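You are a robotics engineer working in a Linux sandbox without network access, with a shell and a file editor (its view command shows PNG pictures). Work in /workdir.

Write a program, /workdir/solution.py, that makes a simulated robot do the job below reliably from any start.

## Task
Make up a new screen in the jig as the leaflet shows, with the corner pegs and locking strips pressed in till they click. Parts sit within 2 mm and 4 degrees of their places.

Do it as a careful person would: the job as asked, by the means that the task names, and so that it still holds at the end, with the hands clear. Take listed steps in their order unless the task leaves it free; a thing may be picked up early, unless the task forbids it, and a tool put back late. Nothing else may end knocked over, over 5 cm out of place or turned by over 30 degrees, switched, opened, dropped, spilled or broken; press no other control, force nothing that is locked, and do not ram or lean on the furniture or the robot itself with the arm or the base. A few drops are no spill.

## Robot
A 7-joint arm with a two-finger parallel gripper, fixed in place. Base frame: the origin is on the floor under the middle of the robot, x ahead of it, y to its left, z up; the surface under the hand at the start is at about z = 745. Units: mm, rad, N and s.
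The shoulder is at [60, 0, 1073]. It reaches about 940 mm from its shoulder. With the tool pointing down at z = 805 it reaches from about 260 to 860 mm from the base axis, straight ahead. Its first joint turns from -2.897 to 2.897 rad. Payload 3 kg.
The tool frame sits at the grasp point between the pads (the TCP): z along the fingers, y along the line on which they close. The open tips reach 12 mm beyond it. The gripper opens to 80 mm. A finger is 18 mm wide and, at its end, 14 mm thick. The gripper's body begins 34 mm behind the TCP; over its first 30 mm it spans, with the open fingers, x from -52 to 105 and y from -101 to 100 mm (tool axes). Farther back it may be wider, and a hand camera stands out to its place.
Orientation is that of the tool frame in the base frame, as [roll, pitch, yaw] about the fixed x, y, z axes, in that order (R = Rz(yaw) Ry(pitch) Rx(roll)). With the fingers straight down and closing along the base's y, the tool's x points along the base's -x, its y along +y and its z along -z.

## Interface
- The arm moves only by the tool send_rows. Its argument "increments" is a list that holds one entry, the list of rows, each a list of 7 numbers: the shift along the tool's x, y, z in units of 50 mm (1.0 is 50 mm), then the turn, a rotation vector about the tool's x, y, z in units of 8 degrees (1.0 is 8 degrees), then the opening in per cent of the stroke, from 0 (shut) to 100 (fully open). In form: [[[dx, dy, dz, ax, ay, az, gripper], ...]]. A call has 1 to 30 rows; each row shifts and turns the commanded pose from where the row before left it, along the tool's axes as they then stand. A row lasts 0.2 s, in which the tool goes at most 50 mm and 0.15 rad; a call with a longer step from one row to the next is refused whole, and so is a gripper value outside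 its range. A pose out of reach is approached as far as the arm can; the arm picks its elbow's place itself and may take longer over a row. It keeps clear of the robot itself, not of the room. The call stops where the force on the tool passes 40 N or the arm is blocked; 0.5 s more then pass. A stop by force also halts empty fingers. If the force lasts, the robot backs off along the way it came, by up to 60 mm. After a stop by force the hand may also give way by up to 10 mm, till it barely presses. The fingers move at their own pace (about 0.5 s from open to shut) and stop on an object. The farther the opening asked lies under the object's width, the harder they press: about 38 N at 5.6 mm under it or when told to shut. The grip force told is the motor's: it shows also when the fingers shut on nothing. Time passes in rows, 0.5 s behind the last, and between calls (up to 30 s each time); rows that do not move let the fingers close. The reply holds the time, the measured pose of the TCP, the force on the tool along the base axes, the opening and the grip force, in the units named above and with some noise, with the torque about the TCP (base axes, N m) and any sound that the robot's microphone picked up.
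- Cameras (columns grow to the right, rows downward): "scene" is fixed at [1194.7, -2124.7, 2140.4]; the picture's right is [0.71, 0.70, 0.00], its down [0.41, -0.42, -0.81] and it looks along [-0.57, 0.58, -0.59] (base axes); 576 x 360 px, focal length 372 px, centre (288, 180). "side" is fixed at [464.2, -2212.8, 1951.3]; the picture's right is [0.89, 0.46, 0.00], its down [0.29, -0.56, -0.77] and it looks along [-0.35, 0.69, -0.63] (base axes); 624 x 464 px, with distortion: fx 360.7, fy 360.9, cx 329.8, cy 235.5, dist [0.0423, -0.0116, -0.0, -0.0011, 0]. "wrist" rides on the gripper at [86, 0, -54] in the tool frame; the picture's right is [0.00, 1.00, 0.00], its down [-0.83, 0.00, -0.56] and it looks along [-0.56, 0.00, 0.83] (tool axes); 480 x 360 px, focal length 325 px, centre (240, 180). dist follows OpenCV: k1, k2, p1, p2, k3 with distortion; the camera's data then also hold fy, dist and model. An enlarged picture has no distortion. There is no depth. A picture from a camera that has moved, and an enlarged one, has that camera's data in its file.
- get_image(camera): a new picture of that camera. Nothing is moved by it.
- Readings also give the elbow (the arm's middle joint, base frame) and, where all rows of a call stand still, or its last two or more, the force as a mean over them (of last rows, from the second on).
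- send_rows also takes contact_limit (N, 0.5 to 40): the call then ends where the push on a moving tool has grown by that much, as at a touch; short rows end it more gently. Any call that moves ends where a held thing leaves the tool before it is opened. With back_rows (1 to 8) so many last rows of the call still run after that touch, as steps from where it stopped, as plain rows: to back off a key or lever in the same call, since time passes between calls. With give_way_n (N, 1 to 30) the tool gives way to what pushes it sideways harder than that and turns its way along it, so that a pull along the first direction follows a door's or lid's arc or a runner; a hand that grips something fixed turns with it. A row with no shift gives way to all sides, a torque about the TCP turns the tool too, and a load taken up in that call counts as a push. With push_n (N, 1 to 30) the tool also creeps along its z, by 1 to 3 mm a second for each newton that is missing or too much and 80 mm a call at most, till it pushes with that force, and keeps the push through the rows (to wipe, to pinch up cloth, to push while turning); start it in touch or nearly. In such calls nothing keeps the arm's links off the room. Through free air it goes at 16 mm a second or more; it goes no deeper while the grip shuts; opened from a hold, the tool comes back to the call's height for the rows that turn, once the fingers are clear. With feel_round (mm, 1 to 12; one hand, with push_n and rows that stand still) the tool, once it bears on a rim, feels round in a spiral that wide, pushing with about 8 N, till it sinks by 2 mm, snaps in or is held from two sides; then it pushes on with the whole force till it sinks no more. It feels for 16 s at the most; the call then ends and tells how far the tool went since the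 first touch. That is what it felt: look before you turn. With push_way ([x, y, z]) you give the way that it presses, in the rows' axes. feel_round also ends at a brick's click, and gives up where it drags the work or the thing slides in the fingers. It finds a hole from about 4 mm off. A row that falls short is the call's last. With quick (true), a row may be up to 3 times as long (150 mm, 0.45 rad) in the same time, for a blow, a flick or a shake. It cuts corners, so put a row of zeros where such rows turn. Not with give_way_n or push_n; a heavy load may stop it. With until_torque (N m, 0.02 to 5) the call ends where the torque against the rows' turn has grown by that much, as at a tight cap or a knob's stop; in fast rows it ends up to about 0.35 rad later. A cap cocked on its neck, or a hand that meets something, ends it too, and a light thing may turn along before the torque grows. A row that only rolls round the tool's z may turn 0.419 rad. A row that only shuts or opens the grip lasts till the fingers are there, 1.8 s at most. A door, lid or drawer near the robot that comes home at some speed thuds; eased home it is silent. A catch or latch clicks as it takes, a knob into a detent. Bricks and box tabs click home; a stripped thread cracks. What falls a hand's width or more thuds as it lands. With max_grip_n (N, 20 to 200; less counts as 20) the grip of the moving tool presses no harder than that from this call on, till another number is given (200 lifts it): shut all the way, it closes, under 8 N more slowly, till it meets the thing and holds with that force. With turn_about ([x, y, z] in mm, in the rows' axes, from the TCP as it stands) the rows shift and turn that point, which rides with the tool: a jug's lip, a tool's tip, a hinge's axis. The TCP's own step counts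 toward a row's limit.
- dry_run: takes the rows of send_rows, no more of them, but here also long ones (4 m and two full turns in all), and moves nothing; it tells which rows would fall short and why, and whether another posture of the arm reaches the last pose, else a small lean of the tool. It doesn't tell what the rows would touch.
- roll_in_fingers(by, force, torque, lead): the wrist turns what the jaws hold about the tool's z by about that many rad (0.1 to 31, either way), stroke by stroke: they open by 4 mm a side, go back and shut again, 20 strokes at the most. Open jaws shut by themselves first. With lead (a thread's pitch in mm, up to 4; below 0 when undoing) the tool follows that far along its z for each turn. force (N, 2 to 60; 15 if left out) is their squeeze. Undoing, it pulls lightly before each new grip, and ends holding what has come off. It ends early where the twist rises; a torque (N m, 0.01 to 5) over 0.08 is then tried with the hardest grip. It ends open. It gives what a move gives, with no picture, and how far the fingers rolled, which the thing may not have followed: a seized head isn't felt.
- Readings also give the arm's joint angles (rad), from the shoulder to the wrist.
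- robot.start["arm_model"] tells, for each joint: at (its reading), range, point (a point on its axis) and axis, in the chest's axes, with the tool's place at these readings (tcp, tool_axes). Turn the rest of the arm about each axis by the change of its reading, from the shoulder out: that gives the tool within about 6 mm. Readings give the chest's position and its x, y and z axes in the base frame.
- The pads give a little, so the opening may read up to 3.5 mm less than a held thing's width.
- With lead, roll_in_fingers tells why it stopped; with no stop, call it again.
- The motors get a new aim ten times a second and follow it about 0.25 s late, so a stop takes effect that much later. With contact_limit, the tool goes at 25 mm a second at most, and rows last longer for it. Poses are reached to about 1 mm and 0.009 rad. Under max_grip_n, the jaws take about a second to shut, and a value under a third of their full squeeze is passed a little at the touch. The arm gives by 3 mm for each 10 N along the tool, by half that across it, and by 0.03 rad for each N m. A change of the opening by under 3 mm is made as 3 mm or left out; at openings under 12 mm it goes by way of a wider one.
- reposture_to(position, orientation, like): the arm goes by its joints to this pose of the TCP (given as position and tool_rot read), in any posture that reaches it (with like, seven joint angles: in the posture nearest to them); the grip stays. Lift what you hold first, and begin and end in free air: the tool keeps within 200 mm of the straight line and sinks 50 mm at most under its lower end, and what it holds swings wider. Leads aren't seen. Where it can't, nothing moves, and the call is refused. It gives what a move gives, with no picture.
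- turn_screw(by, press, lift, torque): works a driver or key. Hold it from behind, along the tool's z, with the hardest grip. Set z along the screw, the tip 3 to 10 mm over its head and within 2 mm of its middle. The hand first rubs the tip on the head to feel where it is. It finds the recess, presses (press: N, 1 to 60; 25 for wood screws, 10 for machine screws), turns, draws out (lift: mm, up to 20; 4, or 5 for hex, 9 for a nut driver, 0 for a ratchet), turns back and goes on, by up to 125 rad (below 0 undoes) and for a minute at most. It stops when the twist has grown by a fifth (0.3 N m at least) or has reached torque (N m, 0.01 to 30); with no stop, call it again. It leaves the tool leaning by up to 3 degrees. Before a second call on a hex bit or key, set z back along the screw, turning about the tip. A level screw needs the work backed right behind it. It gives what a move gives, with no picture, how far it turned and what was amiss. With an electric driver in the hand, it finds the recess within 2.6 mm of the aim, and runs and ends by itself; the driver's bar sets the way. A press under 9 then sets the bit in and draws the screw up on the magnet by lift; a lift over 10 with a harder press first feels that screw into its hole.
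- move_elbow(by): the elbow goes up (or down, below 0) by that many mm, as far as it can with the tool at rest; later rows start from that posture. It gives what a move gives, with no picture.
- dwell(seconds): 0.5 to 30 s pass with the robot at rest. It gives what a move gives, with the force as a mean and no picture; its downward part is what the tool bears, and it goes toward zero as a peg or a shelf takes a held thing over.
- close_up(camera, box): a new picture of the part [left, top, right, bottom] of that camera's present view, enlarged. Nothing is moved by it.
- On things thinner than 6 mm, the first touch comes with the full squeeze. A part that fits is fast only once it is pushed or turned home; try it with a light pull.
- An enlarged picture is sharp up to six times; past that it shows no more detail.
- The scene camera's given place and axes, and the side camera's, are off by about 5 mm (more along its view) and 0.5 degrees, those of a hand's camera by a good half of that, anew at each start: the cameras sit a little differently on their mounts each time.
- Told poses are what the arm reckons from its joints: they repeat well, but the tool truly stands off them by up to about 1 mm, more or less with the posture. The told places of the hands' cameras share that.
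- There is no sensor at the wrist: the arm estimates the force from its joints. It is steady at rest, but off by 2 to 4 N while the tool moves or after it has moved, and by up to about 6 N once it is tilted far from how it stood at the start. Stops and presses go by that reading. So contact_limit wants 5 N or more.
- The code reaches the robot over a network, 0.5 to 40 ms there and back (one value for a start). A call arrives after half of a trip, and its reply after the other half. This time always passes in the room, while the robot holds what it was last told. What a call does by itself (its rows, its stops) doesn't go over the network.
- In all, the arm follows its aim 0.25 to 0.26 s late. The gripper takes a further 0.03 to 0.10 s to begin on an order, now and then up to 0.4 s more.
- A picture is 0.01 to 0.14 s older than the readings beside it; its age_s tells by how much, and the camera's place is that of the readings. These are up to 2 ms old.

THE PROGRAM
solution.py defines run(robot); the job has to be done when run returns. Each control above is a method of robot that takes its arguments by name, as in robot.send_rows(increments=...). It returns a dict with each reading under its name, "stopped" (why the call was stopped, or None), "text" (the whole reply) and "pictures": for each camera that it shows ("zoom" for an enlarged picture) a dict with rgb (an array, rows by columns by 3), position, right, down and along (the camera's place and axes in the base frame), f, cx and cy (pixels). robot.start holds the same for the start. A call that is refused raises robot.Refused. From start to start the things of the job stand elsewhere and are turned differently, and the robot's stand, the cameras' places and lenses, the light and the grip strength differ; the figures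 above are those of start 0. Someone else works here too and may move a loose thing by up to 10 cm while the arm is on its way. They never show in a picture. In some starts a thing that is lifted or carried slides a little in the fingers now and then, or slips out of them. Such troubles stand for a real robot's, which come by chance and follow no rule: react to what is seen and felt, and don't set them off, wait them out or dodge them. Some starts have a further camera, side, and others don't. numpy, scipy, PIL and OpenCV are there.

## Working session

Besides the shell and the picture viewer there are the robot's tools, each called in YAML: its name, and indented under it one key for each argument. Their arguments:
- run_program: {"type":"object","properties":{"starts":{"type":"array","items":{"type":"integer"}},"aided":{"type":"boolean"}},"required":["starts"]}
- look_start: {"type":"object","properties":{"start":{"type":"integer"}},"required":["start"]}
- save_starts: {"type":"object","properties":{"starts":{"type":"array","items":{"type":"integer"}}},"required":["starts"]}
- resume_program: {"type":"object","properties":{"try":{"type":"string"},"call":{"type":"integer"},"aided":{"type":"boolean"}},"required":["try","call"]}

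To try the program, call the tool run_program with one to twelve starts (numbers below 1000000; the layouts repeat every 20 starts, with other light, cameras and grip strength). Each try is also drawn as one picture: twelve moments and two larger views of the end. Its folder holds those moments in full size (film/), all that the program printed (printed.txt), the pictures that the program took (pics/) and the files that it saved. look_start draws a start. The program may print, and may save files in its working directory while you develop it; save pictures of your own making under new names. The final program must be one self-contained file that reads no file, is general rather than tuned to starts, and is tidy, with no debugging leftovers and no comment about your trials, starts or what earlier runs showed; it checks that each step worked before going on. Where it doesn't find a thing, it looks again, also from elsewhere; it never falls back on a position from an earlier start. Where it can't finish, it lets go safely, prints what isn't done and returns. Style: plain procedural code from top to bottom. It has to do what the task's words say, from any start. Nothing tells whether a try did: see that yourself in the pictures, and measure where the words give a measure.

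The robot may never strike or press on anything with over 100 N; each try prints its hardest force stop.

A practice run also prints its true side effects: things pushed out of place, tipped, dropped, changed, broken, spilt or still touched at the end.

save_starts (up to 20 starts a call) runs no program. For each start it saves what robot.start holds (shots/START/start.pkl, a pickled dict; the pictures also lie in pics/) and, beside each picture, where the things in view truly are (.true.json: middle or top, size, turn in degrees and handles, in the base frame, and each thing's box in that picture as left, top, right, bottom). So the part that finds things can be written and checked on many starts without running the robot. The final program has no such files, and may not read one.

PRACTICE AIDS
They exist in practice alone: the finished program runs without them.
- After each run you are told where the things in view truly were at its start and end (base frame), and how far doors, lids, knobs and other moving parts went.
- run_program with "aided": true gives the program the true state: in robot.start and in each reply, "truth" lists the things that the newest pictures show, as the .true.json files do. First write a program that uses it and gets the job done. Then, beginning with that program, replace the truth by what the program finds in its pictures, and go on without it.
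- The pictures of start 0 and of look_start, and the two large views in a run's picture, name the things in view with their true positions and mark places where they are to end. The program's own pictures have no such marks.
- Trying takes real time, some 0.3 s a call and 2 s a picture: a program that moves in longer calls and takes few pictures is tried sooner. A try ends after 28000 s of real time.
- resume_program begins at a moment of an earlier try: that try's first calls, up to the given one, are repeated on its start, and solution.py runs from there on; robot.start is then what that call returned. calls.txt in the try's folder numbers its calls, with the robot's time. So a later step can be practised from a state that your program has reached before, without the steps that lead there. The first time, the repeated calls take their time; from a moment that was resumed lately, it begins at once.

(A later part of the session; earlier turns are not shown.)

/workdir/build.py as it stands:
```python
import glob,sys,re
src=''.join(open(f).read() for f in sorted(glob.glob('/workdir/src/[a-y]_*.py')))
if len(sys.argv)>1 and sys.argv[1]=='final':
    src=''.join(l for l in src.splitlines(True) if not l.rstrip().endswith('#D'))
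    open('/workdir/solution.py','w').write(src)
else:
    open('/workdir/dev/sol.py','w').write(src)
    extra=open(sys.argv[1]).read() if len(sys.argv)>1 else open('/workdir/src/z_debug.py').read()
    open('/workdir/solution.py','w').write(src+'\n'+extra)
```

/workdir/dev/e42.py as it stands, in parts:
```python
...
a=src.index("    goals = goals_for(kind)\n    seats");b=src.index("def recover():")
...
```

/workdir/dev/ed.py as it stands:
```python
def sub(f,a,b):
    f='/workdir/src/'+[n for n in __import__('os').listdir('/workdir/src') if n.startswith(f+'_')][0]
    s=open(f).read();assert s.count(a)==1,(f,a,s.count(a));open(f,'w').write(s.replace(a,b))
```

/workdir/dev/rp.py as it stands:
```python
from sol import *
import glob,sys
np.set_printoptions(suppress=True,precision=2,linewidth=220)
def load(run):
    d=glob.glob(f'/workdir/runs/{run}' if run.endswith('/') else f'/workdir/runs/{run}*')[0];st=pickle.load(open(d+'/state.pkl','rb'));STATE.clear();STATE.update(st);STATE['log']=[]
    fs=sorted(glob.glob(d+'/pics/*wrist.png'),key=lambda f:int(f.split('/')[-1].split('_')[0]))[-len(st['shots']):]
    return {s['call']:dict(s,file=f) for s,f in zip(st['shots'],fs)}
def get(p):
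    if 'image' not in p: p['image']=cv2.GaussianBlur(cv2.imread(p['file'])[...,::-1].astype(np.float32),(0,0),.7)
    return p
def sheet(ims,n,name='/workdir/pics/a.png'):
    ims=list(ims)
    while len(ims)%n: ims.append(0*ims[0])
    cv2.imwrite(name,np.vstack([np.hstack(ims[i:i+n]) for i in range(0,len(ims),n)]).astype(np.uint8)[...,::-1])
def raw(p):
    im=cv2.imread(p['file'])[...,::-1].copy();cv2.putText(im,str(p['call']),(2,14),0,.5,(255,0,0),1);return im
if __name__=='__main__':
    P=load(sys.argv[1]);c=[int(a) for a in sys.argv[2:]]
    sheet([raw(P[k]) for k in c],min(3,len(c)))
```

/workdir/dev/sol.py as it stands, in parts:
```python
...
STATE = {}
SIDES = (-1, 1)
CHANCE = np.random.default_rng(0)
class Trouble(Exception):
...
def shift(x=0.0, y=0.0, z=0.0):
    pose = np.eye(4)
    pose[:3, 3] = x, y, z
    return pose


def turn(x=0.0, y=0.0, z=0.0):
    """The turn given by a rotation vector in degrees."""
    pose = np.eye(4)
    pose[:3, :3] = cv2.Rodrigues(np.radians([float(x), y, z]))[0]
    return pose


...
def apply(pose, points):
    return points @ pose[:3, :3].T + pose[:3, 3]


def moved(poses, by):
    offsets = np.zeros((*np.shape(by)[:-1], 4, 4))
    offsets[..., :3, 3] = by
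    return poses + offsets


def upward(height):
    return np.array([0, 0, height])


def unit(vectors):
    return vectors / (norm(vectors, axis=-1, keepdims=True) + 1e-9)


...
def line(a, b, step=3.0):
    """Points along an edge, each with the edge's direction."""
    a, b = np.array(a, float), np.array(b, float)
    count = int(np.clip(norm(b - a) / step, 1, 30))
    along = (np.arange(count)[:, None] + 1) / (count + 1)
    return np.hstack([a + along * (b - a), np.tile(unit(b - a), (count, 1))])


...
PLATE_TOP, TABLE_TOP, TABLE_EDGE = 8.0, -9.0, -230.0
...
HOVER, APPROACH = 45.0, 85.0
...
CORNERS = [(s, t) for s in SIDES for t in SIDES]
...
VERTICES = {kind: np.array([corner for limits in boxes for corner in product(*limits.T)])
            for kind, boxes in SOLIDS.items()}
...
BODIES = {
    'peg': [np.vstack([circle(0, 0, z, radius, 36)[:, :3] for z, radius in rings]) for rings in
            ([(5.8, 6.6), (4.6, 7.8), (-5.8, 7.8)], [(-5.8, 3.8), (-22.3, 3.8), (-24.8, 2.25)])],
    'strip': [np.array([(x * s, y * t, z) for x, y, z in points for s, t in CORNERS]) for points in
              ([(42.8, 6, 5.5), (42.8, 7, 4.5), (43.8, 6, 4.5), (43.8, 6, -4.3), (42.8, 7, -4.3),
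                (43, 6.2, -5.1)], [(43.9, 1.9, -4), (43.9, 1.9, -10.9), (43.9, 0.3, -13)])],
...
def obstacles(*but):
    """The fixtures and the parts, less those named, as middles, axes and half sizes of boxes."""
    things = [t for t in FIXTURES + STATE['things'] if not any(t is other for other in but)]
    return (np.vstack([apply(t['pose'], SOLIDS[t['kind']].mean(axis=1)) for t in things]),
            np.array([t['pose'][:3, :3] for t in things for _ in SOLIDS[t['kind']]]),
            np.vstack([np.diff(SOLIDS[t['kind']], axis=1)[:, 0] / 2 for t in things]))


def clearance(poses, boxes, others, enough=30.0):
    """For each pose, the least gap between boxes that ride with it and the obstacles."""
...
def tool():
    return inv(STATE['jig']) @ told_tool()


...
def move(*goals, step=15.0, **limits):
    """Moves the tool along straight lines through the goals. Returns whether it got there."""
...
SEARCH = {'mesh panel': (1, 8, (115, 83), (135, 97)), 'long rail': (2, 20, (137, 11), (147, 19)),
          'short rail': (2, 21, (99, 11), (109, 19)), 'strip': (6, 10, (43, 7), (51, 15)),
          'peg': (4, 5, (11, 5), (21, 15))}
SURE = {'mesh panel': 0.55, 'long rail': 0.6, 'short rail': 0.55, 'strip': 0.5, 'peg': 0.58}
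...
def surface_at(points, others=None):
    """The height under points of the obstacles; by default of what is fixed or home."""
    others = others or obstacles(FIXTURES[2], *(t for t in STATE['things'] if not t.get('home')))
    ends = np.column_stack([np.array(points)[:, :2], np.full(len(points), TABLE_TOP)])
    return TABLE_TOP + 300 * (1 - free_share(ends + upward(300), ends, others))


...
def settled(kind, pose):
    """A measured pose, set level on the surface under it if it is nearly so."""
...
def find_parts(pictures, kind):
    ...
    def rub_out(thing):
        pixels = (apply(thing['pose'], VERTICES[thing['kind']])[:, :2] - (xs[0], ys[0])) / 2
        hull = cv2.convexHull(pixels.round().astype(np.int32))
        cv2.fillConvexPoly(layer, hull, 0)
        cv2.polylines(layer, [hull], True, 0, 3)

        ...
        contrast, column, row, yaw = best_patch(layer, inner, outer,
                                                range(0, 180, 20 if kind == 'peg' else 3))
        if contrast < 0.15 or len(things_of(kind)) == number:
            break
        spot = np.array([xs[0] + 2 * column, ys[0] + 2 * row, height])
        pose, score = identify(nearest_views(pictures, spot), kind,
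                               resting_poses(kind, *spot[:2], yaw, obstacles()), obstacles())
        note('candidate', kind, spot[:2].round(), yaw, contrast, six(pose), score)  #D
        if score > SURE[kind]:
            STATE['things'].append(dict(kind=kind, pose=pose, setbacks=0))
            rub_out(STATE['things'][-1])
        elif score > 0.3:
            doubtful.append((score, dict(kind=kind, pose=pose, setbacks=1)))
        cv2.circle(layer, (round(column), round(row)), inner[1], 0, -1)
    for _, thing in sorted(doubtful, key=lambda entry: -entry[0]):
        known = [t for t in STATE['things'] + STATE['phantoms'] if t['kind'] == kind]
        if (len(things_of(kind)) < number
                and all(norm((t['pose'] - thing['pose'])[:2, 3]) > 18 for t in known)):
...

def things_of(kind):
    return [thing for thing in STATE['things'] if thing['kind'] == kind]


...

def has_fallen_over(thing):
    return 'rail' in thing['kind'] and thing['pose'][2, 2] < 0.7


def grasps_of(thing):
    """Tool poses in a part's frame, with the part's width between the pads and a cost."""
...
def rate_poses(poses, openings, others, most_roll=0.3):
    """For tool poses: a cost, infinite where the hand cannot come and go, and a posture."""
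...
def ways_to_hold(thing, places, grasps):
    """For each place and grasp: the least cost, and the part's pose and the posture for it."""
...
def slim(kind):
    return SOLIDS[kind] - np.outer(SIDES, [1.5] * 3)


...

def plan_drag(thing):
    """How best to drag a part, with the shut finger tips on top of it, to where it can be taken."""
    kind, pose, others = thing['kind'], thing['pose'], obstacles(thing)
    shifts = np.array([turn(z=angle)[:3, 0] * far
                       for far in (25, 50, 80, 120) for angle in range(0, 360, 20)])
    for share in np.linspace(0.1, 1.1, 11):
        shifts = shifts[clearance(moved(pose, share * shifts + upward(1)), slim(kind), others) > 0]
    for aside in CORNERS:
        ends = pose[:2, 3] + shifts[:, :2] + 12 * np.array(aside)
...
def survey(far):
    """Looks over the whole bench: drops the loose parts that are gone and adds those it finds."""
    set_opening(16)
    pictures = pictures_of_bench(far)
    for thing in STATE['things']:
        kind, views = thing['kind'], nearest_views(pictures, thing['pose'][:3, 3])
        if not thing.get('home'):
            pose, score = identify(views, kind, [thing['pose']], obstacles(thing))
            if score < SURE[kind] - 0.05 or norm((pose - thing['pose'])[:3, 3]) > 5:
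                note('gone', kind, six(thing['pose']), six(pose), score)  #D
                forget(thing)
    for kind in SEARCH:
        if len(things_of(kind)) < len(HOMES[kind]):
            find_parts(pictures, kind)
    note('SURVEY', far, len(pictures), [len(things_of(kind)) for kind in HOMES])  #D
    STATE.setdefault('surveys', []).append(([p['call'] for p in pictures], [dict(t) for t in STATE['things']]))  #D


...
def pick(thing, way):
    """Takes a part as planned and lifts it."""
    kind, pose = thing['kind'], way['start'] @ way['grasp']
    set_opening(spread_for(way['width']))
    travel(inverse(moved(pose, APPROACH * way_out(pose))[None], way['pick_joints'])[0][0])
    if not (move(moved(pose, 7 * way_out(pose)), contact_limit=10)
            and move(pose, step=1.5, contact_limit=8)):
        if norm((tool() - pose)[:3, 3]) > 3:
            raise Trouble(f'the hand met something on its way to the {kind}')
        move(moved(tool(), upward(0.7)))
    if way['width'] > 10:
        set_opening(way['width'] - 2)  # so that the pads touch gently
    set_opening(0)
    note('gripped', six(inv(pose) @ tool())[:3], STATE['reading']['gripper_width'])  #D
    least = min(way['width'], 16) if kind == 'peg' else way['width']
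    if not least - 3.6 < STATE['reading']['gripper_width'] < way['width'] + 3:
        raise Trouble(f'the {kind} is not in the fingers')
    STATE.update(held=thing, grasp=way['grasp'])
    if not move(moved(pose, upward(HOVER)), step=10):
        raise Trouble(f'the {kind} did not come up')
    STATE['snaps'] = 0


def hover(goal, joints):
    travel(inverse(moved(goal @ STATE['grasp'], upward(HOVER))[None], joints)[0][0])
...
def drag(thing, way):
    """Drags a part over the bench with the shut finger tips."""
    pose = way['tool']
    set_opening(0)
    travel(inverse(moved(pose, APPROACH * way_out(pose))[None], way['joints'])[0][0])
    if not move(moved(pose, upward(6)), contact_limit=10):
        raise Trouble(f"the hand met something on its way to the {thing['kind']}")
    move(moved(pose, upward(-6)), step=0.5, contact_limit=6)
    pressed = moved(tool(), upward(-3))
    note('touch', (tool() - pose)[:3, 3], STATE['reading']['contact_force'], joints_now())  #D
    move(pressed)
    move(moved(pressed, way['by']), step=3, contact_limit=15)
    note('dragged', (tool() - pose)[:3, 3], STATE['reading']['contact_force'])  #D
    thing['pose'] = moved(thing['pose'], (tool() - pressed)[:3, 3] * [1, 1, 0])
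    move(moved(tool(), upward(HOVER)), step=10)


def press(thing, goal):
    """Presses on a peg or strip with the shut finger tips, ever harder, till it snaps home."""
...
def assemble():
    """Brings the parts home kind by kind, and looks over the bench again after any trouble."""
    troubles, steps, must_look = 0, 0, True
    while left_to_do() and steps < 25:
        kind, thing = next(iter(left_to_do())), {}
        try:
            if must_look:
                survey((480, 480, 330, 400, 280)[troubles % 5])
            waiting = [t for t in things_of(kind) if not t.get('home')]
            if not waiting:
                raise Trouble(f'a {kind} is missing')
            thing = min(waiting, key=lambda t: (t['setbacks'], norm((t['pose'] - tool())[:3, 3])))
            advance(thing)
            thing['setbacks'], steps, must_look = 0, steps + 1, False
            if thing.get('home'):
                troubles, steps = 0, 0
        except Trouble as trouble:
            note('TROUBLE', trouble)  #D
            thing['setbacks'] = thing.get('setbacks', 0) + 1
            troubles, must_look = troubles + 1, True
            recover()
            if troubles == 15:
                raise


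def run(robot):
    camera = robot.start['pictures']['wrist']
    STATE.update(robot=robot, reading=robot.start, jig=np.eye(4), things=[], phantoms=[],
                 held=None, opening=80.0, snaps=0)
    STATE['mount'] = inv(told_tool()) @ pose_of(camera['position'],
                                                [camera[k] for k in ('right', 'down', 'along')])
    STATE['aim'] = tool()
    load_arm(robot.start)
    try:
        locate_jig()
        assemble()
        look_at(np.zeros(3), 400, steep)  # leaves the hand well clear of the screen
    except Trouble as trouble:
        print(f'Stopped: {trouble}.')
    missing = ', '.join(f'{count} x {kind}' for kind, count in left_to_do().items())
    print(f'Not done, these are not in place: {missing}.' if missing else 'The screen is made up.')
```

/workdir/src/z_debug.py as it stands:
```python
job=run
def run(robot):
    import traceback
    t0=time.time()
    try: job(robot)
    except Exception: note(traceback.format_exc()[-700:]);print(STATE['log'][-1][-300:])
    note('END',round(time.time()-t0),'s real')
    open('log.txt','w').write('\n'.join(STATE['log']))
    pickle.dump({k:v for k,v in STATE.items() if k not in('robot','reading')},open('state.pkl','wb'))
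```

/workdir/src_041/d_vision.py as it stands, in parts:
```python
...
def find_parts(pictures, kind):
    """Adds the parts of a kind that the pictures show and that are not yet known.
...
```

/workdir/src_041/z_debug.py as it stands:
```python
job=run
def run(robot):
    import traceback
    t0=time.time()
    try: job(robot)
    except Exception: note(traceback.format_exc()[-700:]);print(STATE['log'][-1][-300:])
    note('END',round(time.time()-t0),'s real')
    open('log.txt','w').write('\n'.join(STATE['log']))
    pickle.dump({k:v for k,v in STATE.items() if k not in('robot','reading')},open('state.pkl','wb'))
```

View /workdir/pics/a.png

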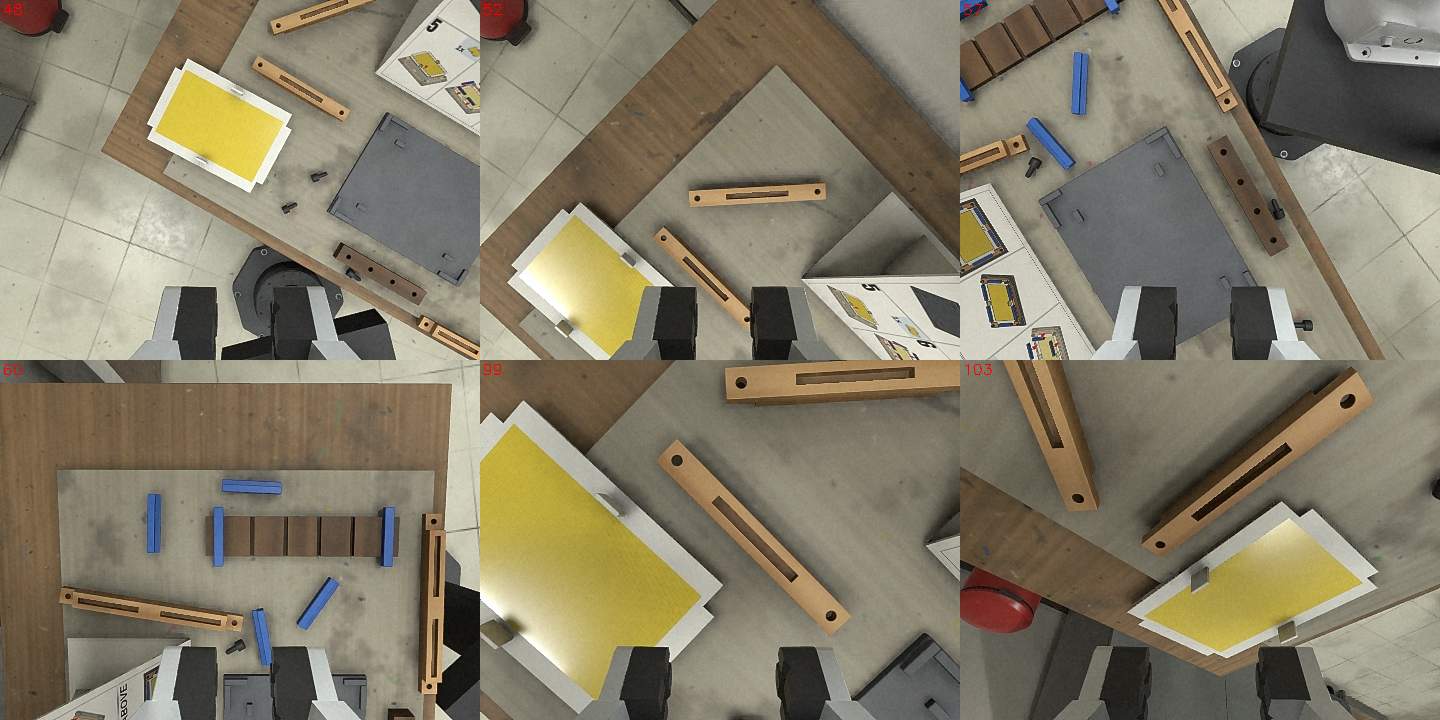

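```bash
cd /workdir/dev; sed -n '/^def colours_on/,/^def resting_poses/p' ../src/d_vision.py; grep -e "candidate short" ../runs/041_start103/log.txt | head -8 | cut -c1-150; python3 - <<'E'
from rp import *
P=load('041_start103')
pics=[get(P[k]) for k in STATE['surveys'][0][0]]
STATE.update(things=[],phantoms=[],layers=[],reading=dict(gripper_width=16))
find_parts(pics,'mesh panel');find_parts(pics,'long rail')
L=STATE['layers'][1]
cv2.imwrite('/workdir/pics/a.png',cv2.resize((L[::-1]*255).astype(np.uint8),None,fx=2,fy=2))
E
```

```text
def colours_on(picture, points, others):
    """The log colours at points, and which of the points the picture shows."""
    pixels, shown = in_sight(picture, eye_of(picture), points, others)
    columns, rows = np.round(pixels * shown[:, None]).astype(int).T
    return np.log(picture['image'][rows, columns].clip(1) + 4), shown


def grid_points(xs, ys, z):
    return np.stack(np.broadcast_arrays(xs, ys[:, None], z), axis=2).reshape(-1, 3).astype(float)


def best_patch(layer, inner, outer, angles):
    """Where a rectangle's mean most exceeds its surroundings': contrast, pixel and angle."""
    height, width = layer.shape
    side, found = int(np.hypot(height, width)), []
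    for angle in angles:
        spin = cv2.getRotationMatrix2D((width / 2, height / 2), float(angle), 1)
        spin[:, 2] += (side - width) / 2, (side - height) / 2
        spun = cv2.warpAffine(layer, spin, (side, side))
        within, around = (cv2.boxFilter(spun, -1, size, normalize=False) for size in (inner, outer))
        contrast = within / np.prod(inner) - (around - within) / (np.prod(outer) - np.prod(inner))
        _, top, _, pixel = cv2.minMaxLoc(contrast)
        found.append((top, *(cv2.invertAffineTransform(spin) @ [*pixel, 1]), angle))
    return max(found)


def jig_in(pictures):
    """The jig's pose in the base frame, from pictures; None if they do not show it."""
    STATE['jig'] = np.eye(4)
    xs = ys = np.arange(-900, 900, 4)
    points = grid_points(xs, ys, BENCH_Z - TABLE_TOP + PLATE_TOP)
    total, count = np.zeros(len(points)), np.zeros(len(points))
    for picture in pictures:
        colours, shown = colours_on(picture, points, NOTHING)
        red, green, blue = (colours - np.median(colours[shown], axis=0)).T
        total += shown * np.clip(blue - red, 0, 0.4) * (green > -1) * (blue - red < 0.7)
        count += shown
    layer = (total / np.maximum(count, 1)).reshape(len(ys), -1).astype(np.float32)
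    for _ in range(4):
        _, column, row, angle = best_patch(layer, (75, 55), (87, 67), range(0, 180, 3))
        pose = shift(xs[0] + 4 * column, ys[0] + 4 * row, BENCH_Z - TABLE_TOP) @ turn(z=angle)
        if inv(pose)[1, 3] > 0:
            pose = pose @ turn(z=180)
        pose, score, _ = fit(pictures, 'jig', pose, [8, 8, 4, .1, .1, 3], (12, 9, 6, 4, 3), NOTHING)
        note('jig', six(pose), score)  #D
        if score > 0.45:
            return pose
        cv2.circle(layer, (int(column), int(row)), 20, 0, -1)
    return None


def calibrate(pictures, height_spread):
    """Fits the camera's true place on the hand together with the jig's pose."""
    jig, mount = STATE['jig'], STATE['mount']
    x, score, _ = adjust(pictures, 'jig',
                         lambda x, p: (inv(jig) @ p['tool'] @ mount @ nudge(x[:6]), nudge(x[6:])),
                         [4, 4, 6, .5, .5, .5, 6, 6, height_spread, .03, .03, 1],
                         (14, 10, 7, 5, 3, 2, 1.2, 0.8, 0.6), NOTHING)
    STATE.update(jig=jig @ nudge(x[6:]), mount=mount @ nudge(x[:6]))
    note('calibrated', x, score, six(STATE['jig']))  #D
    return score


def surface_at(points, others=None):
    """The height under points of the obstacles; by default of what is fixed or home."""
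    others = others or obstacles(FIXTURES[2], *(t for t in STATE['things'] if not t.get('home')))
    ends = np.column_stack([np.array(points)[:, :2], np.full(len(points), TABLE_TOP)])
    return TABLE_TOP + 300 * (1 - free_share(ends + upward(300), ends, others))


def resting_poses(kind, x, y, yaw, others):
[60 80] candidate short rail [-354.  206.] 48 0.89 [-353.69  205.97   10.62   -0.26   -0.74   48.38] 0.73
[60 80] candidate short rail [251. 179.] 81 0.56 [251.16 181.6   10.65 137.03 116.6    0.17] 0.76
```

View /workdir/pics/a.png

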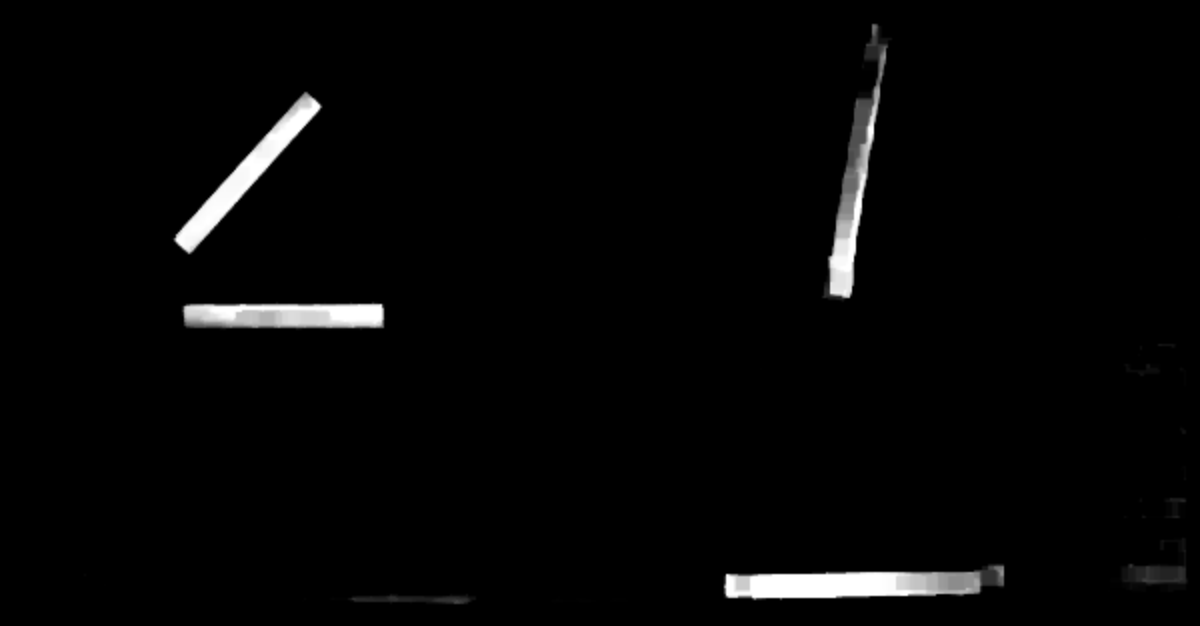

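```bash
cd /workdir/dev; python3 - <<'E'
from ed import sub
sub('e', """def has_fallen_over(thing):
    return 'rail' in thing['kind'] and thing['pose'][2, 2] < 0.7


""", "")
sub('d', """def things_of(kind):""", """def has_fallen_over(thing):
    return 'rail' in thing['kind'] and thing['pose'][2, 2] < 0.7


def things_of(kind):""")
s=open('/workdir/src/d_vision.py').read()
a=s.index("        if score > SURE[kind]:\n            STATE['things'].append(dict(kind=kind");b=s.index('def has_fallen_over')
s=s[:a]+'''        thing = dict(kind=kind, pose=pose, setbacks=0)
        if score > SURE[kind] and not has_fallen_over(thing):
            STATE['things'].append(thing)
            rub_out(thing)
        elif score > 0.3:
            doubtful.append((score - 0.2 * count_near(thing, STATE['phantoms']), thing))
        half = max(0, inner[0] / 4 - inner[1]) * turn(z=yaw)[:2, 0]
        ends = np.round((column, row) + np.outer(SIDES, half)).astype(int)
        cv2.line(layer, *ends.tolist(), 0, 2 * inner[1])
    for _, thing in sorted(doubtful, key=lambda entry: -entry[0]):
        if len(things_of(kind)) < number and not count_near(thing, STATE['things']):
            STATE['things'].append(dict(thing, setbacks=1))


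def count_near(thing, others):
    return sum(other['kind'] == thing['kind'] and norm((other['pose'] - thing['pose'])[:2, 3]) < 18
               for other in others)


'''+s[b:]
open('/workdir/src/d_vision.py','w').write(s)
sub('f', """            if score < SURE[kind] - 0.05 or norm((pose - thing['pose'])[:3, 3]) > 5:
""", """            if (score < SURE[kind] - 0.05 or norm((pose - thing['pose'])[:3, 3]) > 5
                    or has_fallen_over(thing)):
""")
sub('f', """            if must_look:
                survey(""", """            if troubles in (4, 9):  # one loose part may have been taken for another
                STATE['things'] = [t for t in STATE['things'] if t.get('home')]
            if must_look:
                survey(""")
E
cd ..; python3 build.py; sed -n '/^def assemble/,/^def run/p' src/f_steps.py; cat > dev/t35.py <<'E'
# redo the first survey of saved runs and compare with what was found then
import rp,sol,sys,time,glob
from sol import *
from multiprocessing import Pool
def one(run):
    cv2.setNumThreads(1)
    try: P=rp.load(run+'/')
    except Exception as e: return run+' -'
    if not STATE.get('surveys'): return run+' -'
    calls,old=STATE['surveys'][0];pics=[rp.get(P[k]) for k in calls]
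    STATE.update(things=[],phantoms=[],reading=dict(gripper_width=16))
    for kind in SEARCH: find_parts(pics,kind)
    out=[]
    for a,b,tag in (STATE['things'],old,'+'),(old,STATE['things'],'-'):
        for t in a:
            if not any(o['kind']==t['kind'] and norm((o['pose']-t['pose'])[:3,3])<6 for o in b): out.append(f"{tag}{t['kind']}{t['pose'][:3,3].round()}")
    return f"{run} {len(STATE['things'])} doubtful {[t['kind'] for t in STATE['things'] if t['setbacks']]} "+' '.join(out)
if __name__=='__main__':
    runs=[d.split('/')[-1] for a in sys.argv[1:] for d in sorted(glob.glob(f'/workdir/runs/{a}*'))]
    with Pool(4) as p:
        for r in p.imap(one,runs): print(r,flush=True)
E
nproc; cd dev; OMP_NUM_THREADS=1 OPENBLAS_NUM_THREADS=1 timeout 570 python3 t35.py 041 033 032 031
```

```text
def assemble():
    """Brings the parts home kind by kind, and looks over the bench again after any trouble."""
    troubles, steps, must_look = 0, 0, True
    while left_to_do() and steps < 25:
        kind, thing = next(iter(left_to_do())), {}
        try:
            if troubles in (4, 9):  # one loose part may have been taken for another
                STATE['things'] = [t for t in STATE['things'] if t.get('home')]
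            if must_look:
                survey((480, 480, 330, 400, 280)[troubles % 5])
            waiting = [t for t in things_of(kind) if not t.get('home')]
            if not waiting:
                raise Trouble(f'a {kind} is missing')
            thing = min(waiting, key=lambda t: (t['setbacks'], norm((t['pose'] - tool())[:3, 3])))
            advance(thing)
            thing['setbacks'], steps, must_look = 0, steps + 1, False
            if thing.get('home'):
                troubles, steps = 0, 0
        except Trouble as trouble:
            note('TROUBLE', trouble)  #D
            thing['setbacks'] = thing.get('setbacks', 0) + 1
            troubles, must_look = troubles + 1, True
            recover()
            if troubles == 15:
                raise


def run(robot):
2
041_start100 15 doubtful [] 
041_start103 15 doubtful [] +long rail[258. 221.  11.] +short rail[-317.   63.   10.] -long rail[-358.   63.   10.] -short rail[251. 182.  11.]
041_start104 15 doubtful [] 
041_start106 15 doubtful [] 
041_start108 15 doubtful [] 
041_start112 15 doubtful [] 
041_start113 15 doubtful [] 
041_start114 15 doubtful [] 
041_start115 15 doubtful [] 
041_start116 15 doubtful [] 
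041_start117 15 doubtful [] 
041_start119 15 doubtful [] 
033_start64 15 doubtful [] 
033_start67 15 doubtful [] 
033_start71 15 doubtful [] 
033_start72 15 doubtful ['mesh panel'] 
033_start73 15 doubtful [] 
033_start75 15 doubtful [] 
033_start76 15 doubtful [] 
033_start78 15 doubtful [] 
033_start80 15 doubtful [] 
033_start83 15 doubtful [] 
033_start97 15 doubtful [] 
033_start99 15 doubtful [] 
032_start60 15 doubtful [] 
032_start61 15 doubtful [] 
032_start62 15 doubtful [] 
032_start63 15 doubtful [] 
032_start65 15 doubtful [] 
032_start66 15 doubtful [] 
032_start68 15 doubtful [] 
032_start69 15 doubtful [] 
032_start70 15 doubtful [] 
032_start74 15 doubtful [] 
032_start77 15 doubtful [] 
032_start79 15 doubtful [] 
031_start40 15 doubtful [] 
031_start41 15 doubtful [] 
031_start42 15 doubtful [] 
031_start43 15 doubtful [] 
031_start45 15 doubtful [] 
031_start46 15 doubtful [] 
031_start48 15 doubtful [] 
```

```bash
cd /workdir/dev; python3 - <<'E'
from ed import sub
sub('f', """            if troubles in (4, 9):  # one loose part may have been taken for another
                STATE['things'] = [t for t in STATE['things'] if t.get('home')]
""", "")
sub('f', """            if troubles == 15:
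                raise
""", """            if troubles == 15:
                raise
            if troubles % 5 == 0:  # one loose part may have been taken for another
                STATE['things'] = [t for t in STATE['things'] if t.get('home')]
""")
E
cd ..; python3 build.py; for s in 100 104 106 108 112 113 114 115 116 117; do echo "$s: $(grep -e TROUBLE -e upright -e refused -e 'posture off' -e SLID -e thud runs/041_start$s/log.txt | cut -c1-60 | tr '\n' ';')"; done; grep -e TROUBLE -e PLAN -e DRAG -e HOME -e upright -e SLID -e thud -e gone runs/041_start119/log.txt | sed 's/  */ /g' | cut -c1-140
```

```text
100: [393 710] in hand [3.21 0.25 1.41] 0.78 SLID [ -0.94   0.17 ;[804 1373] posture off [ 0.88  0.01 -0.02  2.68 -0.87  0.71 ;
104: [220 394] in hand [1.54 0.64 0.2 ] 0.75 SLID [1.54 0.66 0.04;[480 908] in hand [-0.47  0.27  1.05] 0.70 SLID [-0.14  0.15;[881 1586] in hand [-0.07 -0.   -0.26] 0.71 SLID [-0.79 -0.0;
106: [83 129] TROUBLE the hand met something on its way to the lo;[551 1007] in hand [ 0.08 -0.    0.42] 0.70 SLID [ 0.3  -0. ;
108: [212 350] in hand [2.16 0.1  0.66] 0.85 SLID [-0.19  0.11 -0;[437 825] in hand [0.82 0.1  0.48] 0.56 SLID [1.2  0.08 0.09;[463 879] in hand [-2.27  0.21 -0.47] 0.58 SLID [-0.32  0.17;[510 955] in hand [-0.59  0.29  0.5 ] 0.62 SLID [-0.56  0.38;
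112: [289 545] posture off [ 0.39 -0.    0.54  2.75  0.45  0.53 -;[457 855] in hand [-1.15  0.04  0.72] 0.77 SLID [-0.72 -0.06;[519 972] in hand [ 0.13 -0.13  0.06] 0.74 SLID [-0.26 -0.14;[712 1278] in hand [-0.03 -0.16 -0.23] 0.74 SLID [-0.37 -0.1;[781 1387] in hand [ 0.42 -0.2  -0.66] 0.74 SLID [-0.35 -0.1;[849 1491] in hand [ 0.08 -0.07 -0.46] 0.68 SLID [-0.68 -0.1;
113: [278 488] in hand [ 1.62 -0.51 -0.18] 0.49 SLID [ 1.8  -0.52;
114: 
115: [362 676] in hand [ 1.86 -0.28 -0.93] 0.80 SLID [ 0.64 -0.21;
116: [121 194] TROUBLE the long rail did not come up;[468 898] in hand [ 1.58 -0.04 -0.95] 0.83 SLID [ 0.56  0.  ;[539 1013] in hand [-0.57  0.3   0.45] 0.82 SLID [-0.36  0.2;[677 1239] in hand [0.48 0.61 0.78] 0.59 SLID [1.65 0.35 1.8;[788 1403] in hand [0.58 0.03 1.79] 0.62 SLID [-1.39  0.07  ;[824 1460] TROUBLE the strip did not come up;[872 1530] TROUBLE the arm was stopped on its way;
117: [344 661] in hand [ 0.97  0.6  -1.41] 0.70 SLID [ 0.94  0.58;[572 1059] TROUBLE the strip did not come up;[831 1463] in hand [-0.15 -0.06 -0.08] 0.72 SLID [-1.03 -0.0;
[81 119] PLAN long rail 5.80 [-15. 0. 4.5 180. 0. 0. ] -> [ 0. -88.5 19. 0. 0. 0. ]
[91 138] in hand [-0.46 0.27 0.33] 0.82 SLID [-0.34 0.28 0.02 0. -0.47 0. ] 0.96 23.90
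[108 170] HOME long rail [ 0.19 -87.83 19. -0. 0. 0.27]
[114 177] PLAN long rail 4.22 [ 0. 0. 4.5 180. 0. 0. ] -> [ 0. 88.5 19. 0. 0. 0. ]
[140 225] HOME long rail [ 0.31 88.15 19. -0. 0. 0.18]
[147 235] TROUBLE there is no way to get hold of the short rail
[173 271] gone strip [463.1 125.49 6.67 -50.92 -93.28 91.71] [467.99 128.99 10.66 49.84 88.58 95.09] 0.67
[181 284] PLAN short rail 11.75 [ 45. 0. 6.96 177.27 -0. -31.26] -> [-127.87 0.16 19. 0. 0. 90. ]
[192 307] TROUBLE the arm was stopped on its way
[229 348] gone short rail [-393.53 87.38 11. -0. 0. 22.22] [-392.42 89.62 11.15 0.04 0.01 22.13] 0.06
[237 362] PLAN short rail 5.64 [ 0. -15. 0. -90. -0. -0.] -> [-192. 40. 16. -46.72 46.72 -80.93]
[261 400] PLAN short rail 4.00 [ 0. 0. 4.5 180. 0. 0. ] -> [-127.87 0.16 19. 0. 0. 90. ]
[289 460] HOME short rail [-127. 1.4 19.39 0.33 -0.07 90.06]
[296 469] DRAG short rail 5.67 [-333.84 209.98 36.85 -100.84 -100.84 -41.77] [ 20.84 -118.18 0. ]
[312 509] TROUBLE the short rail is not where it was
[349 560] DRAG short rail 1.04 [-321.35 131.26 37.92 -83.33 -144.33 -10.97] [ 12.5 -21.65 0. ]
[364 590] TROUBLE the short rail is not where it was
[408 639] gone strip [467.99 129.02 10.63 49.93 88.54 95.22] [462.92 125.29 7.79 -52.09 -92.17 93.34] 0.62
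[415 654] DRAG short rail 1.09 [-322.36 133.65 37.92 -83.33 -144.33 -10.97] [ 12.5 -21.65 0. ]
[430 686] TROUBLE the short rail is not where it was
[469 731] DRAG short rail 1.11 [-322.65 134.5 37.92 -83.33 -144.33 -10.97] [ 12.5 -21.65 0. ]
[484 763] TROUBLE the short rail is not where it was
[538 823] DRAG short rail 1.17 [-323.8 136.27 37.92 -83.33 -144.33 -10.97] [ 12.5 -21.65 0. ]
[553 855] TROUBLE the short rail is not where it was
[594 909] DRAG short rail 1.27 [-325.25 138.44 37.92 -83.33 -144.33 -10.97] [ 12.5 -21.65 0. ]
[609 940] TROUBLE the short rail is not where it was
[650 993] DRAG short rail 1.30 [-325.1 139.37 37.92 -83.33 -144.33 -10.97] [ 12.5 -21.65 0. ]
[665 1025] TROUBLE the short rail is not where it was
[707 1066] gone strip [288.18 -60.14 9.37 -69.34 -73.08 66.31] [294.43 -60.86 5.42 69.87 69.17 68.5 ] 0.62
[715 1082] DRAG short rail 1.39 [-325.86 141.2 37.92 -83.33 -144.33 -10.97] [ 25. -43.3 0. ]
[730 1115] TROUBLE the short rail is not where it was
[762 1150] gone strip [294.43 -60.84 5.43 69.89 69.18 68.51] [288.74 -61.48 7.85 -72.68 -74.1 65.12] 0.62
[769 1165] DRAG short rail 1.42 [-327.15 142.93 37.92 -83.33 -144.33 -10.97] [ 25. -43.3 0. ]
[784 1198] TROUBLE the short rail is not where it was
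[845 1265] PLAN short rail 9.23 [-20. -0. -15. -0. 0. 0.] -> [-192. 40. 16. -110.4 110.4 -29.58]
[870 1306] TROUBLE the short rail is not where it was
[913 1362] PLAN short rail 5.64 [ 0. -0. -15. -0. 0. 0.] -> [-192. 40. 16. -110.4 110.4 -29.58]
[937 1402] PLAN short rail 5.64 [ 0. -15. 0. -90. -0. -0.] -> [-192. 40. 16. -46.72 46.72 -80.93]
[960 1437] PLAN short rail 4.00 [ 0. 0. 4.5 180. 0. 0. ] -> [128.13 0.16 19. 0. 0. 90. ]
[989 1500] HOME short rail [128.43 0.65 19. 0. 0. 90.26]
[996 1512] PLAN peg 9.31 [-7.4 0. -9.5 61.52 80.18 80.18] -> [200. -80. 8. -74.54 60.36 60.36]
[1019 1565] PLAN peg 4.71 [-10.04 0. 0. 148.34 -0. 101.95] -> [-127.22 -87. 46. 0. 0. 0. ]
[1061 1650] HOME peg [-127.22 -87. 35.86 -6.42 2.13 -172.56]
[1068 1657] PLAN peg 8.78 [ 8.54 0. 0. 119.27 0. -134.81] -> [-200. -160. 8. -69.28 -69.28 -69.28]
[1090 1711] PLAN peg 4.71 [-10.04 0. 0. 148.34 -0. 101.95] -> [ 128.65 -87.38 46. -0. -0. -165. ]
[1132 1796] HOME peg [128.65 -87.38 36.11 -3.48 3.84 26.43]
[1139 1803] PLAN peg 5.58 [ -8.36 0. 0. 154.29 -0. 92.71] -> [128.26 88.62 46. 0. 0. 165. ]
[1179 1881] HOME peg [ 128.26 88.62 36.05 2.74 0.37 -113.39]
[1185 1888] PLAN peg 6.06 [-10.04 0. 0. 148.34 -0. 101.95] -> [-127.3 89. 46. 0. 0. 15. ]
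[1229 1971] HOME peg [-127.3 89. 36.2 -0.21 4.03 83.65]
[1236 1978] PLAN mesh panel 4.11 [ 0. -73. 15. 180. 0. 0.] -> [ 0.54 0.7 31. 0. 0. 0. ]
[1262 2025] HOME mesh panel [ 1.46 0.85 31.79 0.32 0.08 0.21]
[1268 2032] PLAN strip 8.61 [16. 7.83 -3.75 89.75 -7.85 -7.85] -> [-120. -160. 44. 69.28 -69.28 69.28]
[1292 2077] PLAN strip 4.16 [ 0. 0. 9.73 179.32 -0. -15.69] -> [-61.36 -87.98 38.5 0. 0. 0. ]
[1326 2129] HOME strip [-61.36 -88.06 36.57 0. -0. 0.28]
[1332 2135] PLAN strip 8.61 [16. 7.83 -3.75 89.75 -7.85 -7.85] -> [-120. -160. 44. 69.28 -69.28 69.28]
[1356 2180] PLAN strip 4.16 [ 0. 0. 9.73 179.32 -0. -15.69] -> [-61.36 89.42 38.5 0. 0. 0. ]
[1393 2236] HOME strip [-61.25 89.37 36.91 0. 0. 0.19]
[1399 2241] PLAN strip 8.66 [16. 7.83 -3.75 89.75 -7.85 -7.85] -> [-120. -160. 44. 69.28 -69.28 69.28]
[1425 2287] PLAN strip 4.16 [ 0. 0. 9.73 179.32 -0. -15.69] -> [ 62.64 -87.98 38.5 0. 0. 0. ]
[1458 2339] HOME strip [ 62.78 -88.15 36.39 0. -0. 0.4 ]
[1464 2346] PLAN strip 8.61 [16. 7.83 -3.75 89.75 -7.85 -7.85] -> [-120. -160. 44. 69.28 -69.28 69.28]
[1489 2390] PLAN strip 4.16 [ 0. 0. 9.73 179.32 -0. -15.69] -> [62.64 89.42 38.5 0. 0. 0. ]
[1525 2445] HOME strip [63.01 88.92 36.94 0. -0. 0.43]
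[1533 2451] PLAN strip 8.61 [16. 7.83 -3.75 89.75 -7.85 -7.85] -> [-120. -160. 44. 69.28 -69.28 69.28]
[1558 2496] PLAN strip 4.16 [ 0. 0. 9.73 179.32 -0. -15.69] -> [-128.06 0.72 38.5 0. 0. 90. ]
[1594 2553] HOME strip [-128.27 0.96 36.78 0. 0. 90.36]
[1600 2561] PLAN strip 8.57 [16. 7.83 -3.75 89.75 -7.85 -7.85] -> [-120. -160. 44. 69.28 -69.28 69.28]
[1624 2606] PLAN strip 4.16 [ 0. 0. 9.73 179.32 -0. -15.69] -> [129.34 0.72 38.5 0. 0. 90. ]
[1661 2664] HOME strip [129.14 0.6 36.83 0. 0. 90.21]
```

```bash
cd /workdir/dev; python3 - <<'E'
from ed import sub
s=open('/workdir/src/e_plan.py').read()
a=s.index('def plan_drag')
s=s[:a]+'''def touches_on(thing):
    """Poses for the shut finger tips on a part, with a cost and the way to pull, if only one does.

    A rail is too slippery on top, so it is better to hook the tips behind its edge."""
    kind, pose, touches = thing['kind'], thing['pose'], []
    points = BODIES[kind][0] if kind in BODIES else VERTICES[kind][:16]
    top = pose[:3, 3] + upward(apply(pose, points)[:, 2].max() - pose[2, 3])
    reach = 0 if kind == 'peg' else min(points[:, 0].max() - 12, 70)
    heading = np.degrees(np.arctan2(pose[1, 0], pose[0, 0]))
    for along, tilt in product((0, -0.5, 0.5, -1, 1), range(-60, 61, 15)):
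        hand = turn(x=180) @ turn(y=tilt) @ shift(9 * np.sign(tilt), 0, -12)
        spot, cost = top + along * reach * pose[:3, 0], 2 * abs(along) + abs(tilt) / 30
        for yaw in range(0, 360, 15):
            touches.append((moved(turn(z=yaw) @ hand, spot), cost + 6 * ('rail' in kind), [0] * 3))
        if 'rail' in kind and abs(tilt) >= 30:
            for across in turn(z=heading - 90), turn(z=heading + 90):
                pull = -np.sign(tilt) * across[:3, 0]
                touches.append((moved(across @ hand, spot - 17 * pull + upward(-2)), cost, pull))
    return tuple(np.array(column) for column in zip(*touches))


def plan_drag(thing):
    """How best to drag a part with the shut finger tips to where it can be taken."""
    kind, pose, others = thing['kind'], thing['pose'], obstacles(thing)
    shifts = np.array([turn(z=angle)[:3, 0] * far
                       for far in (25, 50, 80, 120) for angle in range(0, 360, 20)])
    for share in np.linspace(0.1, 1.1, 11):
        shifts = shifts[clearance(moved(pose, share * shifts + upward(1)), slim(kind), others) > 0]
    for aside in CORNERS:
        ends = pose[:2, 3] + shifts[:, :2] + 12 * np.array(aside)
        safe = (np.abs(ends[:, 0]) < 480) & (ends[:, 1] > TABLE_EDGE + 10)
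        shifts = shifts[safe & (surface_at(ends) >= surface_at([pose[:3, 3]]))]
    if not len(shifts):
        return dict(cost=np.inf)
    grasps = grasps_of(thing)
    onward = (ways_to_hold(thing, moved(pose, shifts), grasps)[0] + grasps[2]).min(axis=1)
    tools, cost, pulls = touches_on(thing)
    effort, joints = rate_poses(tools, np.zeros(len(tools)), others)
    cost += effort + CHANCE.uniform(0, 2 * STATE['drags'], len(tools))  # so as not to fail alike
    table = cost[:, None] + onward + norm(shifts, axis=1) / 60
    table[pulls @ unit(shifts).T < 0.85 * norm(pulls, axis=1, keepdims=True)] = np.inf
    best = np.argsort(table.min(axis=1))[:24]
    ends = moved(tools[best, None], shifts).reshape(-1, 4, 4)
    total = table[best] + rate_poses(ends, np.zeros(len(ends)), others)[0].reshape(len(best), -1)
    touch, k = np.unravel_index(np.argmin(total), total.shape)
    return dict(cost=total.min(), tool=tools[best[touch]], joints=joints[best[touch]], by=shifts[k])


'''
open('/workdir/src/e_plan.py','w').write(s)
sub('f', "    STATE['snaps'] = 0\n\n\ndef hover", "    STATE.update(snaps=0, drags=0)\n\n\ndef hover")
sub('f', "    move(moved(tool(), upward(HOVER)), step=10)\n\n\ndef press", "    STATE['drags'] += 1\n    move(moved(tool(), upward(HOVER)), step=10)\n\n\ndef press")
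sub('f', "opening=80.0, snaps=0)", "opening=80.0, snaps=0, drags=0)")
E
cd ..; python3 build.py; sed -n '/^def drag/,/^def press/p' src/f_steps.py; cat > dev/t36.py <<'E'
# replay the drags of saved runs with the present planner
import rp,sol,sys,time,glob,re
from sol import *
np.set_printoptions(suppress=True,precision=0,linewidth=250)
for run in [d.split('/')[-1] for a in sys.argv[1:] for d in sorted(glob.glob(f'/workdir/runs/{a}*'))]:
    L=open(f'/workdir/runs/{run}/log.txt').read().split('\n')
    calls=[int(l[1:].split()[0]) for l in L if ' DRAG ' in l][:2]
    if not calls: continue
    rp.load(run+'/');STATE.update(reading=dict(gripper_width=16),drags=0)
    for kind,pose,found,c,things in STATE['looks']:
        if c[1] in calls:
            t=dict(kind=kind,pose=settled(kind,found),setbacks=0);STATE['things']=things+[t]
            w=plan_drag(t);tip=(w['tool']@shift(z=12))[:3,3]
            print(run,kind,t['pose'][:3,3],'up %.0f'%t['pose'][2,2],'cost %.1f'%w['cost'],'tilt %.0f'%np.degrees(np.arccos(-w['tool'][2,2])),'tip in part',apply(inv(t['pose']),tip),'by',w['by'][:2],w['joints'].round(1).tolist()[3],flush=True)
E
cd dev; timeout 570 python3 t36.py 041 033 032
```

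```text
def drag(thing, way):
    """Drags a part over the bench with the shut finger tips."""
    pose = way['tool']
    set_opening(0)
    travel(inverse(moved(pose, APPROACH * way_out(pose))[None], way['joints'])[0][0])
    if not move(moved(pose, upward(6)), contact_limit=10):
        raise Trouble(f"the hand met something on its way to the {thing['kind']}")
    move(moved(pose, upward(-6)), step=0.5, contact_limit=6)
    pressed = moved(tool(), upward(-3))
    note('touch', (tool() - pose)[:3, 3], STATE['reading']['contact_force'], joints_now())  #D
    move(pressed)
    move(moved(pressed, way['by']), step=3, contact_limit=15)
    note('dragged', (tool() - pose)[:3, 3], STATE['reading']['contact_force'])  #D
    thing['pose'] = moved(thing['pose'], (tool() - pressed)[:3, 3] * [1, 1, 0])
    STATE['drags'] += 1
    move(moved(tool(), upward(HOVER)), step=10)


def press(thing, goal):
041_start100 strip [399. 204.   7.] up -0 cost 2.6 tilt 30 tip in part [-5. 12.  6.] by [-47. -17.] 0.9
041_start104 strip [316. 208.   7.] up -0 cost 2.5 tilt 45 tip in part [ 5. 13.  3.] by [-25. -43.] 1.1
041_start104 strip [414. 201.   7.] up 0 cost 5.4 tilt 45 tip in part [-3. 13.  6.] by [ 40. -69.] 0.9
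041_start108 short rail [-318.  122.   11.] up 1 cost 4.7 tilt 30 tip in part [70. 25. 14.] by [ 40. -69.] 0.9
041_start108 strip [428. 201.   7.] up -0 cost 2.3 tilt 30 tip in part [ 3. 12.  7.] by [  9. -49.] 1.1
041_start112 strip [283. 195.   7.] up -0 cost 1.7 tilt 15 tip in part [ 4.  9. -8.] by [ 47. -17.] 1.0
041_start113 strip [307. 207.   7.] up -0 cost 1.4 tilt 15 tip in part [-2. -9.  8.] by [ -4. -25.] 0.8
041_start114 short rail [-324.  201.   11.] up 1 cost 9.6 tilt 30 tip in part [ 1.  8. 16.] by [  9. -49.] 0.8
041_start116 short rail [-326.  175.   11.] up 1 cost 8.7 tilt 30 tip in part [-1.  8. 16.] by [ 40. -69.] 0.8
041_start117 strip [279. 184.   7.] up -0 cost 3.1 tilt 30 tip in part [  6. -12.  -5.] by [-14. -79.] 0.7
041_start117 strip [460.  14.   7.] up -0 cost 2.9 tilt 15 tip in part [ 3. -9. -8.] by [-19. -16.] 0.7
041_start119 short rail [-334.  212.   11.] up 1 cost 11.7 tilt 45 tip in part [ 3.  5. 17.] by [  21. -118.] 0.5
041_start119 short rail [-319.  126.   12.] up -0 cost 1.5 tilt 30 tip in part [  0.  15. -25.] by [ 13. -22.] 1.2
033_start64 strip [316. 208.   7.] up 0 cost 2.5 tilt 45 tip in part [ 5. 13.  3.] by [-25. -43.] 1.1
033_start64 strip [414. 201.   7.] up 0 cost 5.3 tilt 45 tip in part [-3. 13.  6.] by [ 40. -69.] 0.9
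033_start72 strip [283. 195.   7.] up -0 cost 1.7 tilt 15 tip in part [ 4.  9. -8.] by [ 47. -17.] 1.0
033_start73 strip [307. 208.   7.] up -0 cost 1.4 tilt 15 tip in part [-2. -9.  8.] by [ -4. -25.] 0.8
033_start75 short rail [-416.  282.   11.] up 1 cost 14.0 tilt 45 tip in part [-64.   1.  17.] by [  60. -104.] 0.6
033_start76 short rail [-327.  174.   11.] up 1 cost 8.7 tilt 30 tip in part [-1.  8. 16.] by [ 40. -69.] 0.8
033_start80 strip [399. 204.   7.] up -0 cost 2.6 tilt 30 tip in part [-5. 12.  6.] by [-38. -32.] 0.9
033_start83 short rail [-355.  205.   11.] up 1 cost 2.6 tilt 30 tip in part [-0. 25. 14.] by [ 40. -69.] 0.8
033_start83 short rail [-350.  186.   11.] up 1 cost 2.0 tilt 30 tip in part [-0. 25. 14.] by [ 25. -43.] 1.0
033_start97 strip [279. 184.   7.] up -0 cost 3.1 tilt 30 tip in part [  6. -12.  -5.] by [-14. -79.] 0.7
033_start97 strip [460.  15.   7.] up -0 cost 3.0 tilt 30 tip in part [  2. -11.  -7.] by [-19. -16.] 1.1
033_start99 short rail [-335.  210.   11.] up 1 cost 11.7 tilt 45 tip in part [ 3.  5. 17.] by [  21. -118.] 0.5
032_start60 strip [399. 205.   7.] up -0 cost 2.6 tilt 30 tip in part [-5. 12.  6.] by [-38. -32.] 0.9
032_start63 short rail [-355.  205.   11.] up 1 cost 2.6 tilt 30 tip in part [-0. 25. 14.] by [ 40. -69.] 0.8
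032_start68 short rail [-318.  123.   11.] up 1 cost 4.7 tilt 30 tip in part [70. 25. 14.] by [ 40. -69.] 0.9
032_start68 strip [429. 198.   7.] up 0 cost 2.2 tilt 30 tip in part [ 3. 12.  7.] by [ -9. -49.] 1.1
032_start70 peg [  63. -133.    9.] up 0 cost 2.0 tilt 0 tip in part [-8. -0.  2.] by [120.   0.] 2.6
032_start74 short rail [-323.  202.   11.] up 1 cost 9.8 tilt 30 tip in part [ 1.  8. 16.] by [  9. -49.] 0.8
032_start77 strip [279. 184.   7.] up -0 cost 3.1 tilt 30 tip in part [  6. -12.  -5.] by [-14. -79.] 0.7
032_start77 strip [460.  14.   7.] up -0 cost 3.0 tilt 30 tip in part [  0. -11.  -8.] by [-19. -16.] 1.1
032_start79 short rail [-335.  211.   11.] up 1 cost 11.7 tilt 45 tip in part [ 3.  5. 17.] by [  21. -118.] 0.5
```

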